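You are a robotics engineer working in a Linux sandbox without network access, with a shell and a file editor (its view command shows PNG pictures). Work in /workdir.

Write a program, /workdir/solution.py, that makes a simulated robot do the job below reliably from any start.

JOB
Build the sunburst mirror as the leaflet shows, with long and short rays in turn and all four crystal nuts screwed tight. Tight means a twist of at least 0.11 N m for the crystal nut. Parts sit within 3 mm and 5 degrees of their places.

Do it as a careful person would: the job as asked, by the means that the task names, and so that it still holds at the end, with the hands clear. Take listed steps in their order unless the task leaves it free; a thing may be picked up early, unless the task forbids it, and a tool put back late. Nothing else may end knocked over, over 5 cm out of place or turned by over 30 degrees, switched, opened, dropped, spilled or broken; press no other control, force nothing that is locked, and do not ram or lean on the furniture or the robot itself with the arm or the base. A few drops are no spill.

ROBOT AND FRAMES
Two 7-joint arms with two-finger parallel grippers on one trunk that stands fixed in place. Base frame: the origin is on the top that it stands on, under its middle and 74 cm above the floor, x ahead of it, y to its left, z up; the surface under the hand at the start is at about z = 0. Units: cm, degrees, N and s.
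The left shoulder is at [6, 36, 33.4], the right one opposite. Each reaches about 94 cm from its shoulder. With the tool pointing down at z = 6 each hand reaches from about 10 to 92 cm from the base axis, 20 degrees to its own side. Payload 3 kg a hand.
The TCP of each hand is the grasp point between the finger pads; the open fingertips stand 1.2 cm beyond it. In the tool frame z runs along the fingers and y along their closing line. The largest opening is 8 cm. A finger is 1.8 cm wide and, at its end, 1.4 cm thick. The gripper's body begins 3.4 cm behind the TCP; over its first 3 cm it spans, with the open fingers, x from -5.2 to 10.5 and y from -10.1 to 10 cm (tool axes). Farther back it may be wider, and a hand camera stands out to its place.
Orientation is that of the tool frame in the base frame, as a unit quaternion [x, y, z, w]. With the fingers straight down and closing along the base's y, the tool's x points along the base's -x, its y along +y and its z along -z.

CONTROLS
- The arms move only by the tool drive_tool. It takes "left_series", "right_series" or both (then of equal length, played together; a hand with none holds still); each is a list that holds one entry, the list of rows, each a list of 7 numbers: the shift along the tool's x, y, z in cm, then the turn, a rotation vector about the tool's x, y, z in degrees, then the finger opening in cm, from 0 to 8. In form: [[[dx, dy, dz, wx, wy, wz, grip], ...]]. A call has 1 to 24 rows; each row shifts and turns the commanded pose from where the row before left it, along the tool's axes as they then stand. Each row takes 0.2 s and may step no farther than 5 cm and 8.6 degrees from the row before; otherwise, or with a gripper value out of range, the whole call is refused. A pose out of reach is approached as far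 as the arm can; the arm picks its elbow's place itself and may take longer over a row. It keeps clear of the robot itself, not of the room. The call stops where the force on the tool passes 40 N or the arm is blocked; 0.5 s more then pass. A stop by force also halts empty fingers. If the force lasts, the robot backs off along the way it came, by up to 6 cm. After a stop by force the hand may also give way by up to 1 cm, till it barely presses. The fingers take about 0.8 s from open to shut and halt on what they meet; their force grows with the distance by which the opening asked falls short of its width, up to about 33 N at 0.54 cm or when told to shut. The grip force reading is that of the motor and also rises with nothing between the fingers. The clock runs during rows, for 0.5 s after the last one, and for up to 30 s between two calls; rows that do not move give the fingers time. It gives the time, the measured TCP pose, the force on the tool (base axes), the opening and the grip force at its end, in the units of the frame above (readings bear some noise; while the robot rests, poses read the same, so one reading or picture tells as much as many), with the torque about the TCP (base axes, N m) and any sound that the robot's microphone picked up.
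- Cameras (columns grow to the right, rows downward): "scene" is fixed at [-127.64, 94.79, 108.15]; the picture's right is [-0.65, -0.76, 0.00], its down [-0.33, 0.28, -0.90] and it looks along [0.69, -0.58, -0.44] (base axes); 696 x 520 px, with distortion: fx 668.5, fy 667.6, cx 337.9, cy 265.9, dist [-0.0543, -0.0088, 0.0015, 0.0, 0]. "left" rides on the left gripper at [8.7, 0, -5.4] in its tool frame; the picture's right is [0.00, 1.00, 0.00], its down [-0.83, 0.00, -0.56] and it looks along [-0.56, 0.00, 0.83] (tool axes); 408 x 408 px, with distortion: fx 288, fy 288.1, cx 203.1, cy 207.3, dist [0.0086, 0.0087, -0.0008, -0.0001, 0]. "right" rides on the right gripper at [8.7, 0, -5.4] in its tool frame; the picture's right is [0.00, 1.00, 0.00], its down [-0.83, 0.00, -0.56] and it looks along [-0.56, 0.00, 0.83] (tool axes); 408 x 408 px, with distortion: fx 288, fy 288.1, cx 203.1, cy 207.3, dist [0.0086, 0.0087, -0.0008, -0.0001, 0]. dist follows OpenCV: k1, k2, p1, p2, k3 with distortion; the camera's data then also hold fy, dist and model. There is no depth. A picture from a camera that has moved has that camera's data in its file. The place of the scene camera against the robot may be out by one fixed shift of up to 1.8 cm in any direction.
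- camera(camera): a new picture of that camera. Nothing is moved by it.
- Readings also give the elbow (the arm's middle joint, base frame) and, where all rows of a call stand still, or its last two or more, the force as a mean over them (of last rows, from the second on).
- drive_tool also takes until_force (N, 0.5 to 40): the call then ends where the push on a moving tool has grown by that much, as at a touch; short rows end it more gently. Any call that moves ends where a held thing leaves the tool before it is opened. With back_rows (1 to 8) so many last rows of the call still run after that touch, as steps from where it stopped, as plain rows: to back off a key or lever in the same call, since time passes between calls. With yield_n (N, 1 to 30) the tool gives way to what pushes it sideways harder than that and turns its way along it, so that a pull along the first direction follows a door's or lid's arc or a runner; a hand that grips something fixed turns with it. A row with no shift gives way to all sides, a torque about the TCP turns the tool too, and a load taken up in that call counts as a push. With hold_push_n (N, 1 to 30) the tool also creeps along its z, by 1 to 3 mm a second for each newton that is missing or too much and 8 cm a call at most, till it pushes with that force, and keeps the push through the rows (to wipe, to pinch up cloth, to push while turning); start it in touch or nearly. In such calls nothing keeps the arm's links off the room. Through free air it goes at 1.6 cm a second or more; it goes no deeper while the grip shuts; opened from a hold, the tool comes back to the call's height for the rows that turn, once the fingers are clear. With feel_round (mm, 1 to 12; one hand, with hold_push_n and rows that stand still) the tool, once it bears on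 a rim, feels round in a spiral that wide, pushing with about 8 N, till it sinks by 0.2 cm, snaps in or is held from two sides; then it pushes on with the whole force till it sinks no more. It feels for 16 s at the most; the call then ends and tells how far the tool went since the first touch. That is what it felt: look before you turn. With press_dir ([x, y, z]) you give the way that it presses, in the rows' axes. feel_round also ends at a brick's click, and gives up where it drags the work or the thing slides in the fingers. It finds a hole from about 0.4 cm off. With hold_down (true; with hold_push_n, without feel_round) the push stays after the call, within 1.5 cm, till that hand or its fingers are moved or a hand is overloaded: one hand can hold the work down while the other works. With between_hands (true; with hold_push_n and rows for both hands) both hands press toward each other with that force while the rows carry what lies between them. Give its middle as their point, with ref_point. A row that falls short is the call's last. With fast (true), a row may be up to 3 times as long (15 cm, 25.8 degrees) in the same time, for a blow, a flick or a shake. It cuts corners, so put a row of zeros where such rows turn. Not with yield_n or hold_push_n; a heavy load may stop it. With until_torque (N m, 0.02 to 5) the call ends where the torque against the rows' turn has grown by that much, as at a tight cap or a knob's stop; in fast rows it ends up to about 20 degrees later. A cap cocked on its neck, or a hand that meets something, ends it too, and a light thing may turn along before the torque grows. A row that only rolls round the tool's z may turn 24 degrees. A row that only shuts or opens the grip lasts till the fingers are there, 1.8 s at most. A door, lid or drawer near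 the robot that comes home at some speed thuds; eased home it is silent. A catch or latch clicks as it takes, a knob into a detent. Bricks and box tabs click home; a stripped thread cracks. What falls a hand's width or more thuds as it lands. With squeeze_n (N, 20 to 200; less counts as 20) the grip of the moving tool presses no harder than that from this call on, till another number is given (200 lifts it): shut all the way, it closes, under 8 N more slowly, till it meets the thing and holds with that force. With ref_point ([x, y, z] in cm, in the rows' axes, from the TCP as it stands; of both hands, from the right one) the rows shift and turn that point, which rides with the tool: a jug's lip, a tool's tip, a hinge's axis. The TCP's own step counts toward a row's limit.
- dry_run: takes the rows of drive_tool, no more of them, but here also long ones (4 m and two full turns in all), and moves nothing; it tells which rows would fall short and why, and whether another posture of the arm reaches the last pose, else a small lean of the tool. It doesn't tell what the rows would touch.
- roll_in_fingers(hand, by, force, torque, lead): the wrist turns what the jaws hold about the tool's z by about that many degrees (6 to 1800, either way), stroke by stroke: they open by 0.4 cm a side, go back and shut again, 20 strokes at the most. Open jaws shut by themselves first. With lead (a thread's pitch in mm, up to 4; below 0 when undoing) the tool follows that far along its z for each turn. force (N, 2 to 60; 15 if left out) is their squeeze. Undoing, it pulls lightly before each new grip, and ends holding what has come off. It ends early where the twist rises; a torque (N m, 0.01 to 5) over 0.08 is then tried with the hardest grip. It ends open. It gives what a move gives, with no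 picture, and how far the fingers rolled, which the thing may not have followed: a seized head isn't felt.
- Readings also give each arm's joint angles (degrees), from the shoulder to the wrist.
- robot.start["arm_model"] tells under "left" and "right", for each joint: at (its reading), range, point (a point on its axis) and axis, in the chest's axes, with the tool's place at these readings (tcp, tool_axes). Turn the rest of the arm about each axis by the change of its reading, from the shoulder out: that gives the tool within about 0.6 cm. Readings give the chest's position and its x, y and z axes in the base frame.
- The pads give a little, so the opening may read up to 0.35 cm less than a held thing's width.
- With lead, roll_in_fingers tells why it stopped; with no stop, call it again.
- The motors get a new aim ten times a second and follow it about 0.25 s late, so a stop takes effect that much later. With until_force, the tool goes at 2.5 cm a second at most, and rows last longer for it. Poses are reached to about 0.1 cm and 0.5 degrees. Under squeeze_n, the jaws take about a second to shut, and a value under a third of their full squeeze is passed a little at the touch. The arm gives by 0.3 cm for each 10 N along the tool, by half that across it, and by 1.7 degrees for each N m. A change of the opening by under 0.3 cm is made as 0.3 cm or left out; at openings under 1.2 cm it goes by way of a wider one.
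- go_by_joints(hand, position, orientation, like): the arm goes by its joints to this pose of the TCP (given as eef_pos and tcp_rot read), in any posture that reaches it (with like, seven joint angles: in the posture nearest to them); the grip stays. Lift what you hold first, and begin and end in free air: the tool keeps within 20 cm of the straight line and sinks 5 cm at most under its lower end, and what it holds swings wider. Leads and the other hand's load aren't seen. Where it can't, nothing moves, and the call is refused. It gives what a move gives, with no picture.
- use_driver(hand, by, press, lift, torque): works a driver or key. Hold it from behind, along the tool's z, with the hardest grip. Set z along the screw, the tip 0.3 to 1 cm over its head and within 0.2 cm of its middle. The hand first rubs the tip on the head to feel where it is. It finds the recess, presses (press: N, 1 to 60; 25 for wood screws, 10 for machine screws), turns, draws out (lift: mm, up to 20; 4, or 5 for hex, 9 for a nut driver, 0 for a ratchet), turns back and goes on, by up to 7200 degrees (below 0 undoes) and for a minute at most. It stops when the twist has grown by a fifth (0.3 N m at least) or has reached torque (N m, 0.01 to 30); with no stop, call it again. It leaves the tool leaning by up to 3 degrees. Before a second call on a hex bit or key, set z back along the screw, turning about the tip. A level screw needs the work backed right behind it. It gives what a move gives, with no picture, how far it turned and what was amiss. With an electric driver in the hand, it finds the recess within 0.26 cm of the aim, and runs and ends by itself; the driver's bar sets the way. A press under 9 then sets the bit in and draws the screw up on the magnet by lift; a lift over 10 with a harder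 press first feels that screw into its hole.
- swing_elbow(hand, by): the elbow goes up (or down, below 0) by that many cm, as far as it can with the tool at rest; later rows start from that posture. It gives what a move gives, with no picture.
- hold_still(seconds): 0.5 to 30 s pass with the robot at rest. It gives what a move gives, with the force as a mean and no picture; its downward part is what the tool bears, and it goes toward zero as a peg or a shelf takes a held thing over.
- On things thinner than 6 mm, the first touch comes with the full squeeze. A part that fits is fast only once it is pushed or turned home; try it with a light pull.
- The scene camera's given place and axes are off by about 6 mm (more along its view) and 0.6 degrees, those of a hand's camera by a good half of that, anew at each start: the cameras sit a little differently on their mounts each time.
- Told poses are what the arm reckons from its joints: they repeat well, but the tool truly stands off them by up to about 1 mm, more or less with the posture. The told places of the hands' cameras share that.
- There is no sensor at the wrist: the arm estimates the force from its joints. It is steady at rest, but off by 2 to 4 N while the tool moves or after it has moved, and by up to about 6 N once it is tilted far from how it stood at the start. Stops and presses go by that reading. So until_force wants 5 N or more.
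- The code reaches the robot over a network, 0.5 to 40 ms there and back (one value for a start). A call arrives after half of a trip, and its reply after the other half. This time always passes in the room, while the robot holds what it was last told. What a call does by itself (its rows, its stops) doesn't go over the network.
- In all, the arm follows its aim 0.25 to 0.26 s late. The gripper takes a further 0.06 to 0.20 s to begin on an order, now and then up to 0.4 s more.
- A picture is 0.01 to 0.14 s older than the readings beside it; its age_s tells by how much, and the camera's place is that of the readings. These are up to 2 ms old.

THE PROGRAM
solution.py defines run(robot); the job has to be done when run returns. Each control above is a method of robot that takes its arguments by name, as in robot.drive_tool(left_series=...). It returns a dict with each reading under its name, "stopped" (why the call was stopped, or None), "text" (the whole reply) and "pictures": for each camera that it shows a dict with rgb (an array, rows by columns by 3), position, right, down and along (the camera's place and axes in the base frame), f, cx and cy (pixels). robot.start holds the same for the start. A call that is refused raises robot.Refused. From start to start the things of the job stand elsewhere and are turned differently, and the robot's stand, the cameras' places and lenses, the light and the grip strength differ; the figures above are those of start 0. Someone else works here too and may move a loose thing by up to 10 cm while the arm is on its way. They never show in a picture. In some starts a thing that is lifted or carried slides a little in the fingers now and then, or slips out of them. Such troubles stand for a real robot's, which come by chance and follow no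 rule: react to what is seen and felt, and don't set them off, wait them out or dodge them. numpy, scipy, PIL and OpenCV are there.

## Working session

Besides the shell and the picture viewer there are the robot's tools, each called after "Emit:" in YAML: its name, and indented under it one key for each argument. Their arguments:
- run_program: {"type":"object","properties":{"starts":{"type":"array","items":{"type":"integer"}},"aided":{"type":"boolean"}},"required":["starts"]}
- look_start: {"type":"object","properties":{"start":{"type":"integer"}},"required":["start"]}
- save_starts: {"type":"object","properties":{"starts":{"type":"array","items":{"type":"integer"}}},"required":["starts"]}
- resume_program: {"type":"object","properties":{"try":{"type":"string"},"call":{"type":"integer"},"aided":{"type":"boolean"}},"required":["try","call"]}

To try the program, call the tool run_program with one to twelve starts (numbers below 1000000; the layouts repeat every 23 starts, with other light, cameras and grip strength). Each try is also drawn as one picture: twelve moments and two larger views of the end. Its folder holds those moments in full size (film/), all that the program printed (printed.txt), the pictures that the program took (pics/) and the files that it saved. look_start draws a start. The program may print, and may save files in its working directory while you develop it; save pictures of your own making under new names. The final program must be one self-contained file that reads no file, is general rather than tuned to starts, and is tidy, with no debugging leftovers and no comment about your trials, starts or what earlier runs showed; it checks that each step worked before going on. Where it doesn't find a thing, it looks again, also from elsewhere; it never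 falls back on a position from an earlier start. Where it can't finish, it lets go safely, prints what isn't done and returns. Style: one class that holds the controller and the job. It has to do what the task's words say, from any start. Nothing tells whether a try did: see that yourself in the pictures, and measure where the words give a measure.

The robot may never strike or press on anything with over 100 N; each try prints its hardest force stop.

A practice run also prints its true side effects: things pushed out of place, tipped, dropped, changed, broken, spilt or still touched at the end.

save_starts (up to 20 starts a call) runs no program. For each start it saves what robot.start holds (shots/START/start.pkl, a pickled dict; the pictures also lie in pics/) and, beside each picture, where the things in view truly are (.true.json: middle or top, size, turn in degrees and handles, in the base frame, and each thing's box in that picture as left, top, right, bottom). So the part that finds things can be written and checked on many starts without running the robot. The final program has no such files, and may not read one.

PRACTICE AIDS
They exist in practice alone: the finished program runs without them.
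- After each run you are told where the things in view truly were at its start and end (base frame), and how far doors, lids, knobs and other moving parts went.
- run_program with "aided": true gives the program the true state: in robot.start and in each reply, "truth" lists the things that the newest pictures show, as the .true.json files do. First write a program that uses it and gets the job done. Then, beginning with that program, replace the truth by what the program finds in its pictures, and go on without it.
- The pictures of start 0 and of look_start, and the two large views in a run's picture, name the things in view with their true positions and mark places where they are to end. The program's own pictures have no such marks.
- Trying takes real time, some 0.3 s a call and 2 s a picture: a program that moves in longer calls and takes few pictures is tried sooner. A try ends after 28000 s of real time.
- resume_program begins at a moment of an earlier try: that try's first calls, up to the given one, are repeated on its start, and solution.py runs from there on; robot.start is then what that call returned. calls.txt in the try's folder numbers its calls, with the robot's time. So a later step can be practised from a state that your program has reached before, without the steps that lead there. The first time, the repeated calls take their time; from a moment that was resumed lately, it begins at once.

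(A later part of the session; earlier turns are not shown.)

Emit:
run_program:
  starts: [1,4,8,12,15,17,20,21]

```text
start 1: the program ran to its end; ended at 98 s after 70 calls; force stops 0; side effects: sb bezel is still touched; picture: runs/014_start1/film.png
truly, at the start (base frame, cm): backing disc middle [25.9, -29.7, 1.7], turned -63.0 degrees; long gold ray middle [27.8, -8.6, 0.6], turned 92.0 degrees; short silver ray middle [31.6, -8.2, 0.6], turned 91.0 degrees; long gold ray middle [36.6, -7.0, 0.6], turned 99.0 degrees; short silver ray middle [41.6, -9.5, 0.6], turned 89.0 degrees; long gold ray middle [12.9, -59.6, 0.6], turned -94.0 degrees; short silver ray middle [23.3, -51.6, 0.6], turned -92.0 degrees; long gold ray middle [28.1, -60.5, 0.6], turned -99.0 degrees; short silver ray middle [32.6, -53.7, 0.6], turned -90.0 degrees; long gold ray middle [36.3, -61.5, 0.6], turned -95.0 degrees; short silver ray middle [41.8, -58.9, 0.6], turned -83.0 degrees; gold-rimmed mirror middle [46.6, -73.9, 0.8], turned -80.0 degrees; copper bezel middle [30.5, 13.7, 0.8], turned -113.0 degrees; crystal nut middle [19.0, -60.0, 1.6], turned -122.0 degrees; crystal nut middle [26.8, -80.4, 1.6], turned -91.0 degrees; crystal nut middle [36.6, -71.8, 1.6], turned -70.0 degrees
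truly, at the end (base frame, cm): backing disc middle [25.9, -29.7, 1.7], turned -63.0 degrees; long gold ray middle [20.9, 8.8, 0.6], turned 119.0 degrees; short silver ray middle [31.6, -8.2, 0.6], turned 91.0 degrees; long gold ray middle [36.6, -7.0, 0.6], turned 99.0 degrees; short silver ray middle [41.6, -9.5, 0.6], turned 89.0 degrees; long gold ray middle [12.9, -59.6, 0.6], turned -94.0 degrees; short silver ray middle [23.3, -51.6, 0.6], turned -92.0 degrees; long gold ray middle [28.1, -60.5, 0.6], turned -99.0 degrees; short silver ray middle [32.6, -53.7, 0.6], turned -90.0 degrees; long gold ray middle [36.3, -61.5, 0.6], turned -95.0 degrees; short silver ray middle [41.8, -58.9, 0.6], turned -83.0 degrees; gold-rimmed mirror middle [46.6, -73.9, 0.8], turned -80.0 degrees; copper bezel middle [30.5, 13.7, 2.9], turned -113.0 degrees; crystal nut middle [19.0, -60.0, 1.6], turned -122.0 degrees; crystal nut middle [26.8, -80.4, 1.6], turned -91.0 degrees; crystal nut middle [36.6, -71.8, 1.6], turned -70.0 degrees
RuntimeError: the way is blocked for a bezel
t 98.0 fitted 0 cpu 19

start 4: the program ran to its end; ended at 797 s after 446 calls; force stops 2, the hardest at 42 N; side effects: none; picture: runs/014_start4/film.png
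truly, at the start (base frame, cm): backing disc middle [23.9, -34.9, 1.7], turned -86.0 degrees; long gold ray middle [15.6, -13.8, 0.6], turned 56.0 degrees; short silver ray middle [25.0, -17.6, 0.6], turned 84.0 degrees; long gold ray middle [28.9, -9.1, 0.6], turned 92.0 degrees; short silver ray middle [34.5, -16.9, 0.6], turned 112.0 degrees; long gold ray middle [37.3, -4.9, 0.6], turned 87.0 degrees; short silver ray middle [42.9, -11.7, 0.6], turned 73.0 degrees; short silver ray middle [22.8, -57.1, 0.6], turned -65.0 degrees; long gold ray middle [28.5, -60.5, 0.6], turned -84.0 degrees; short silver ray middle [32.2, -56.9, 0.6], turned -90.0 degrees; long gold ray middle [36.3, -58.3, 0.6], turned -80.0 degrees; short silver ray middle [41.2, -56.9, 0.6], turned -90.0 degrees; gold-rimmed mirror middle [36.2, -75.5, 0.8], turned -82.0 degrees; copper bezel middle [21.6, 8.3, 0.8], turned -80.0 degrees; crystal nut middle [22.5, -66.3, 1.6], turned -122.0 degrees; crystal nut middle [26.1, -72.9, 1.6], turned -95.0 degrees
truly, at the end (base frame, cm): backing disc middle [45.2, -2.7, 1.7], turned -42.0 degrees; long gold ray middle [48.3, -12.3, 1.2], turned -72.0 degrees; short silver ray middle [53.3, -0.1, 1.2], turned 18.0 degrees; long gold ray middle [55.0, -4.8, 1.2], turned -12.0 degrees; short silver ray middle [46.9, 5.7, 1.2], turned 79.0 degrees; long gold ray middle [52.0, 4.7, 1.2], turned 46.0 degrees; short silver ray middle [51.5, -8.4, 1.2], turned -42.0 degrees; long gold ray middle [38.4, -10.2, 1.2], turned -132.0 degrees; short silver ray middle [36.9, -5.4, 1.2], turned -162.0 degrees; long gold ray middle [42.1, 6.9, 1.2], turned 107.0 degrees; short silver ray middle [38.8, 3.1, 1.2], turned 137.0 degrees; long gold ray middle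 [35.2, -0.6, 1.2], turned 168.0 degrees; short silver ray middle [43.3, -11.0, 1.2], turned -102.0 degrees; gold-rimmed mirror middle [45.0, -2.6, 2.7], turned -4.0 degrees; copper bezel middle [45.1, -2.7, 3.0], turned -132.0 degrees; crystal nut middle [40.1, -0.1, 4.1], turned -120.0 degrees
RuntimeError: the backing disc was lost from sight
t 796.5 fitted 15 cpu 37

start 8: the program ran to its end; ended at 120 s after 83 calls; force stops 0; side effects: sb bezel is still touched; picture: runs/014_start8/film.png
truly, at the start (base frame, cm): backing disc middle [30.5, -28.9, 1.7], turned -108.0 degrees; long gold ray middle [6.3, -14.9, 0.6], turned 85.0 degrees; short silver ray middle [15.3, -8.5, 0.6], turned 100.0 degrees; long gold ray middle [26.4, -6.0, 0.6], turned 92.0 degrees; short silver ray middle [32.1, -7.5, 0.6], turned 86.0 degrees; long gold ray middle [36.2, -6.1, 0.6], turned 92.0 degrees; short silver ray middle [43.7, -7.5, 0.6], turned 68.0 degrees; long gold ray middle [15.3, -57.6, 0.6], turned -120.0 degrees; short silver ray middle [23.1, -58.9, 0.6], turned -76.0 degrees; long gold ray middle [28.2, -57.9, 0.6], turned -81.0 degrees; short silver ray middle [32.2, -56.9, 0.6], turned -90.0 degrees; long gold ray middle [35.3, -57.8, 0.6], turned -89.0 degrees; short silver ray middle [42.9, -47.6, 0.6], turned -119.0 degrees; gold-rimmed mirror middle [41.4, -74.7, 0.8], turned -119.0 degrees; copper bezel middle [32.4, 11.5, 0.8], turned -73.0 degrees; crystal nut middle [9.9, -66.4, 1.6], turned -113.0 degrees
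truly, at the end (base frame, cm): backing disc middle [30.5, -28.9, 1.7], turned -108.0 degrees; long gold ray middle [6.3, -14.9, 0.6], turned 85.0 degrees; short silver ray middle [15.3, -8.5, 0.6], turned 100.0 degrees; long gold ray middle [26.4, -6.0, 0.6], turned 92.0 degrees; short silver ray middle [32.1, -7.5, 0.6], turned 86.0 degrees; long gold ray middle [53.3, 11.6, 0.6], turned 95.0 degrees; short silver ray middle [43.7, -7.5, 0.6], turned 68.0 degrees; gold-rimmed mirror middle [41.4, -74.7, 0.8], turned -119.0 degrees; copper bezel middle [25.4, 13.6, 3.0], turned -74.0 degrees; crystal nut middle [9.9, -66.4, 1.6], turned -113.0 degrees; crystal nut middle [17.9, -76.4, 1.6], turned -76.0 degrees; crystal nut middle [25.3, -80.0, 1.6], turned -81.0 degrees; white pearl drop middle [21.0, 33.7, 3.5], turned -90.0 degrees; crystal finial middle [30.0, 30.5, 1.9], turned -90.0 degrees; pink pearl drop middle [21.0, 37.3, 3.5], turned -90.0 degrees; copper stem middle [37.5, 35.5, 6.3], turned -90.0 degrees
RuntimeError: the way is blocked for a bezel
t 119.8 fitted 0 cpu 20

start 12: the program ran to its end; ended at 244 s after 171 calls; force stops 0; side effects: none; picture: runs/014_start12/film.png
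truly, at the start (base frame, cm): backing disc middle [30.9, -42.7, 1.7], turned -77.0 degrees; long gold ray middle [15.1, -22.8, 0.6], turned 72.0 degrees; short silver ray middle [22.2, -19.1, 0.6], turned 93.0 degrees; long gold ray middle [27.7, -21.2, 0.6], turned 98.0 degrees; short silver ray middle [32.0, -16.2, 0.6], turned 96.0 degrees; long gold ray middle [35.6, -17.5, 0.6], turned 90.0 degrees; short silver ray middle [41.4, -21.6, 0.6], turned 77.0 degrees; long gold ray middle [10.0, -62.7, 0.6], turned -62.0 degrees; short silver ray middle [21.3, -63.3, 0.6], turned -88.0 degrees; long gold ray middle [17.2, -69.7, 0.6], turned -85.0 degrees; short silver ray middle [30.1, -68.3, 0.6], turned -95.0 degrees; long gold ray middle [36.0, -62.8, 0.6], turned -90.0 degrees; short silver ray middle [40.7, -69.8, 0.6], turned -96.0 degrees; gold-rimmed mirror middle [43.7, -83.2, 0.8], turned -91.0 degrees; copper bezel middle [24.9, 2.3, 0.8], turned -109.0 degrees; crystal nut middle [8.3, -80.2, 1.6], turned -61.0 degrees
truly, at the end (base frame, cm): backing disc middle [43.0, -3.8, 1.7], turned -29.0 degrees; long gold ray middle [15.1, -22.8, 0.6], turned 72.0 degrees; short silver ray middle [22.2, -19.1, 0.6], turned 93.0 degrees; long gold ray middle [15.1, -9.5, 0.6], turned 92.0 degrees; short silver ray middle [17.6, 11.0, 0.6], turned 76.0 degrees; long gold ray middle [13.2, 15.1, 0.6], turned 82.0 degrees; short silver ray middle [19.1, 4.1, 0.6], turned 47.0 degrees; long gold ray middle [10.0, -62.7, 0.6], turned -62.0 degrees; long gold ray middle [17.2, -69.7, 0.6], turned -85.0 degrees; gold-rimmed mirror middle [43.7, -83.2, 0.8], turned -91.0 degrees; copper bezel middle [2.6, -70.6, 0.8], turned 36.0 degrees; crystal nut middle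 [8.3, -80.2, 1.6], turned -61.0 degrees; crystal nut middle [30.4, -81.7, 1.6], turned -122.0 degrees; crystal nut middle [30.5, -76.1, 1.6], turned -59.0 degrees; crystal nut middle [23.2, -90.6, 1.6], turned -120.0 degrees; pink pearl drop middle [21.0, 27.3, 3.5], turned -90.0 degrees
RuntimeError: the backing disc was lost from sight
t 243.8 fitted 0 cpu 27

start 15: the program ran to its end; ended at 292 s after 215 calls; force stops 1, the hardest at 40 N; side effects: none; picture: runs/014_start15/film.png
truly, at the start (base frame, cm): backing disc middle [25.6, -33.6, 1.7], turned -109.0 degrees; long gold ray middle [9.2, -10.8, 0.6], turned 84.0 degrees; short silver ray middle [26.8, -9.4, 0.6], turned 67.0 degrees; long gold ray middle [19.7, -7.3, 0.6], turned 90.0 degrees; long gold ray middle [6.6, -52.1, 0.6], turned -69.0 degrees; short silver ray middle [16.5, -59.8, 0.6], turned -83.0 degrees; long gold ray middle [28.0, -56.4, 0.6], turned -101.0 degrees; short silver ray middle [33.7, -53.3, 0.6], turned -92.0 degrees; long gold ray middle [37.4, -58.8, 0.6], turned -87.0 degrees; short silver ray middle [41.5, -44.8, 0.6], turned -93.0 degrees; gold-rimmed mirror middle [40.9, -74.6, 0.8], turned -95.0 degrees; copper bezel middle [25.0, 11.8, 0.8], turned -80.0 degrees; crystal nut middle [6.1, -67.1, 1.6], turned -56.0 degrees; crystal nut middle [23.8, -66.0, 1.6], turned -81.0 degrees; crystal nut middle [24.9, -70.5, 1.6], turned -108.0 degrees; crystal nut middle [31.3, -73.2, 1.6], turned -104.0 degrees
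truly, at the end (base frame, cm): backing disc middle [31.2, -5.7, 1.7], turned -119.0 degrees; long gold ray middle [9.2, -10.8, 0.6], turned 84.0 degrees; long gold ray middle [36.1, 3.0, 1.2], turned 61.0 degrees; short silver ray middle [24.1, 19.4, 0.6], turned 72.0 degrees; long gold ray middle [41.3, -5.6, 1.2], turned 0.0 degrees; long gold ray middle [6.6, -52.1, 0.6], turned -69.0 degrees; short silver ray middle [16.5, -59.8, 0.6], turned -83.0 degrees; long gold ray middle [26.1, 3.0, 1.2], turned 121.0 degrees; short silver ray middle [33.7, -53.3, 0.6], turned -92.0 degrees; short silver ray middle [41.5, -44.8, 0.6], turned -93.0 degrees; gold-rimmed mirror middle [40.9, -74.6, 0.8], turned -95.0 degrees; crystal nut middle [6.1, -67.1, 1.6], turned -56.0 degrees; crystal nut middle [23.8, -66.0, 1.6], turned -81.0 degrees; crystal nut middle [24.9, -70.5, 1.6], turned -108.0 degrees; crystal nut middle [31.3, -73.2, 1.6], turned -104.0 degrees; crystal finial middle [30.0, 30.5, 1.9], turned -90.0 degrees
RuntimeError: a long ray lies where it can't be reached
t 292.3 fitted 4 cpu 26

start 17: the program ran to its end; ended at 424 s after 448 calls; force stops 0; side effects: none; picture: runs/014_start17/film.png
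truly, at the start (base frame, cm): backing disc middle [27.8, 19.0, 1.7], turned -86.0 degrees; long gold ray middle [17.7, 38.7, 0.6], turned 98.0 degrees; short silver ray middle [22.4, 42.0, 0.6], turned 85.0 degrees; long gold ray middle [27.5, 43.5, 0.6], turned 89.0 degrees; short silver ray middle [31.4, 43.7, 0.6], turned 85.0 degrees; long gold ray middle [37.2, 45.6, 0.6], turned 88.0 degrees; short silver ray middle [42.8, 38.2, 0.6], turned 86.0 degrees; long gold ray middle [12.3, 3.5, 0.6], turned -100.0 degrees; short silver ray middle [19.8, -1.8, 0.6], turned -98.0 degrees; long gold ray middle [27.1, -3.8, 0.6], turned -83.0 degrees; short silver ray middle [32.8, -7.6, 0.6], turned -91.0 degrees; long gold ray middle [37.8, -5.8, 0.6], turned -89.0 degrees; short silver ray middle [42.7, -5.3, 0.6], turned -97.0 degrees; gold-rimmed mirror middle [38.0, -25.9, 0.8], turned -85.0 degrees; copper bezel middle [27.1, 63.1, 0.8], turned -119.0 degrees; crystal nut middle [15.4, -20.0, 1.6], turned -92.0 degrees
truly, at the end (base frame, cm): backing disc middle [27.8, 19.0, 1.7], turned -86.0 degrees; long gold ray middle [37.2, 45.6, 0.6], turned 88.0 degrees; short silver ray middle [42.8, 38.2, 0.6], turned 86.0 degrees; long gold ray middle [12.3, 3.5, 0.6], turned -100.0 degrees; short silver ray middle [22.8, -21.9, 0.6], turned -49.0 degrees; long gold ray middle [23.6, -28.7, 0.6], turned -26.0 degrees; short silver ray middle [45.0, -17.5, 0.6], turned -53.0 degrees; long gold ray middle [51.7, -11.2, 0.6], turned -46.0 degrees; short silver ray middle [48.6, -14.6, 0.6], turned -50.0 degrees; gold-rimmed mirror middle [38.0, -25.9, 0.8], turned -85.0 degrees; copper bezel middle [27.1, 63.1, 0.8], turned -119.0 degrees; crystal nut middle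 [15.4, -20.0, 1.6], turned -92.0 degrees; crystal nut middle [10.6, -20.1, 1.6], turned -67.0 degrees; crystal nut middle [14.4, -9.9, 1.6], turned -112.0 degrees; crystal nut middle [29.2, -21.4, 1.6], turned -89.0 degrees
RuntimeError: no room could be made for the mirror
t 424.1 fitted 0 cpu 37

start 20: the program ran to its end; ended at 142 s after 114 calls; force stops 0; side effects: none; picture: runs/014_start20/film.png
truly, at the start (base frame, cm): backing disc middle [29.3, 24.9, 1.7], turned -75.0 degrees; long gold ray middle [16.1, 48.9, 0.6], turned 56.0 degrees; short silver ray middle [22.7, 54.2, 0.6], turned 84.0 degrees; long gold ray middle [26.8, 45.3, 0.6], turned 93.0 degrees; short silver ray middle [31.1, 54.6, 0.6], turned 98.0 degrees; long gold ray middle [36.7, 53.6, 0.6], turned 78.0 degrees; short silver ray middle [44.9, 43.9, 0.6], turned 68.0 degrees; long gold ray middle [10.1, 1.0, 0.6], turned -106.0 degrees; short silver ray middle [22.8, 4.7, 0.6], turned -85.0 degrees; long gold ray middle [28.2, -0.6, 0.6], turned -97.0 degrees; short silver ray middle [32.8, 3.0, 0.6], turned -91.0 degrees; long gold ray middle [37.4, -0.5, 0.6], turned -91.0 degrees; short silver ray middle [41.8, 6.3, 0.6], turned -79.0 degrees; gold-rimmed mirror middle [48.2, -12.6, 0.8], turned -121.0 degrees; copper bezel middle [17.6, 70.1, 0.8], turned -108.0 degrees; crystal nut middle [18.1, -12.3, 1.6], turned -61.0 degrees
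truly, at the end (base frame, cm): backing disc middle [29.3, 24.9, 1.7], turned -75.0 degrees; long gold ray middle [16.1, 48.9, 0.6], turned 56.0 degrees; short silver ray middle [22.7, 54.2, 0.6], turned 84.0 degrees; short silver ray middle [31.1, 54.6, 0.6], turned 98.0 degrees; long gold ray middle [36.7, 53.6, 0.6], turned 78.0 degrees; long gold ray middle [10.1, 1.0, 0.6], turned -106.0 degrees; short silver ray middle [22.8, 4.7, 0.6], turned -85.0 degrees; long gold ray middle [28.2, -0.6, 0.6], turned -97.0 degrees; short silver ray middle [32.8, 3.0, 0.6], turned -91.0 degrees; long gold ray middle [37.4, -0.5, 0.6], turned -91.0 degrees; short silver ray middle [41.8, 6.3, 0.6], turned -79.0 degrees; gold-rimmed mirror middle [48.2, -12.6, 0.8], turned -121.0 degrees; copper bezel middle [17.6, 70.1, 0.8], turned -108.0 degrees; crystal nut middle [18.1, -12.3, 1.6], turned -61.0 degrees; crystal nut middle [26.5, -20.7, 1.6], turned -66.0 degrees; crystal nut middle [22.3, -7.7, 1.6], turned -107.0 degrees
RuntimeError: no room could be made for the mirror
t 141.8 fitted 0 cpu 28

start 21: the program ran to its end; ended at 316 s after 217 calls; force stops 1, the hardest at 40 N; side effects: none; picture: runs/014_start21/film.png
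truly, at the start (base frame, cm): backing disc middle [26.4, 18.1, 1.7], turned -80.0 degrees; long gold ray middle [15.7, 49.9, 0.6], turned 107.0 degrees; short silver ray middle [18.2, 36.3, 0.6], turned 123.0 degrees; long gold ray middle [27.5, 41.8, 0.6], turned 90.0 degrees; short silver ray middle [31.7, 42.4, 0.6], turned 98.0 degrees; long gold ray middle [36.1, 43.6, 0.6], turned 97.0 degrees; short silver ray middle [40.9, 48.5, 0.6], turned 96.0 degrees; long gold ray middle [10.9, -1.0, 0.6], turned -100.0 degrees; short silver ray middle [23.7, -2.4, 0.6], turned -94.0 degrees; long gold ray middle [17.4, -3.3, 0.6], turned -70.0 degrees; short silver ray middle [32.3, -6.1, 0.6], turned -76.0 degrees; long gold ray middle [27.7, -5.5, 0.6], turned -90.0 degrees; short silver ray middle [46.0, 0.1, 0.6], turned -66.0 degrees; gold-rimmed mirror middle [40.7, -17.9, 0.8], turned -93.0 degrees; copper bezel middle [32.2, 66.6, 0.8], turned -104.0 degrees; crystal nut middle [10.9, -16.2, 1.6], turned -60.0 degrees
truly, at the end (base frame, cm): backing disc middle [41.0, -5.9, 1.7], turned -73.0 degrees; long gold ray middle [15.7, 49.9, 0.6], turned 107.0 degrees; short silver ray middle [18.2, 36.3, 0.6], turned 123.0 degrees; long gold ray middle [38.8, -15.7, 1.2], turned -103.0 degrees; short silver ray middle [31.7, 42.4, 0.6], turned 98.0 degrees; long gold ray middle [50.6, -2.9, 1.2], turned 17.0 degrees; short silver ray middle [40.9, 48.5, 0.6], turned 96.0 degrees; long gold ray middle [10.9, -1.0, 0.6], turned -100.0 degrees; short silver ray middle [16.4, -13.1, 0.6], turned -78.0 degrees; long gold ray middle [31.4, -8.9, 1.2], turned -163.0 degrees; short silver ray middle [27.4, -22.4, 0.6], turned -45.0 degrees; long gold ray middle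 [48.5, -12.7, 1.2], turned -43.0 degrees; short silver ray middle [37.6, 29.2, 0.6], turned -37.0 degrees; gold-rimmed mirror middle [25.8, -32.4, 0.8], turned -161.0 degrees; copper bezel middle [32.2, 66.6, 0.8], turned -104.0 degrees; crystal nut middle [10.9, -16.2, 1.6], turned -60.0 degrees
RuntimeError: a long ray lies where it can't be reached
t 316.1 fitted 4 cpu 28
```

```bash
cd /workdir && wc -l src/*.py && ls runs | tail -30 && cat lg.sh
```

```text
   88 src/a_geometry.py
  135 src/b_kit.py
  356 src/c_vision.py
   91 src/d_map.py
   94 src/e_arm.py
  720 src/f_job.py
 1484 total
007_start6
007_start7
007_start8
007_start9
008_start12
008_start13
008_start14
008_start15
008_start17
008_start18
008_start19
008_start20
008_start21
008_start22
009_start0
009_start4
010_start0
010_start4
011_start0
011_start4
012_start0
013_start0
014_start1
014_start12
014_start15
014_start17
014_start20
014_start21
014_start4
014_start8
#!/bin/bash
# lg.sh run from to [pattern to drop]
awk -v a=$2 -v b=$3 '$1>=a && $1<=b' runs/$1*/dev.log | grep -v -E "^ *[0-9.]+ +(${4:-NOTHING})" | sed -E 's/ cam \[.*//; s/ +/ /g; s/-0\. /0 /g; s/ 0\. / 0 /g' | cut -c1-${5:-170}
```

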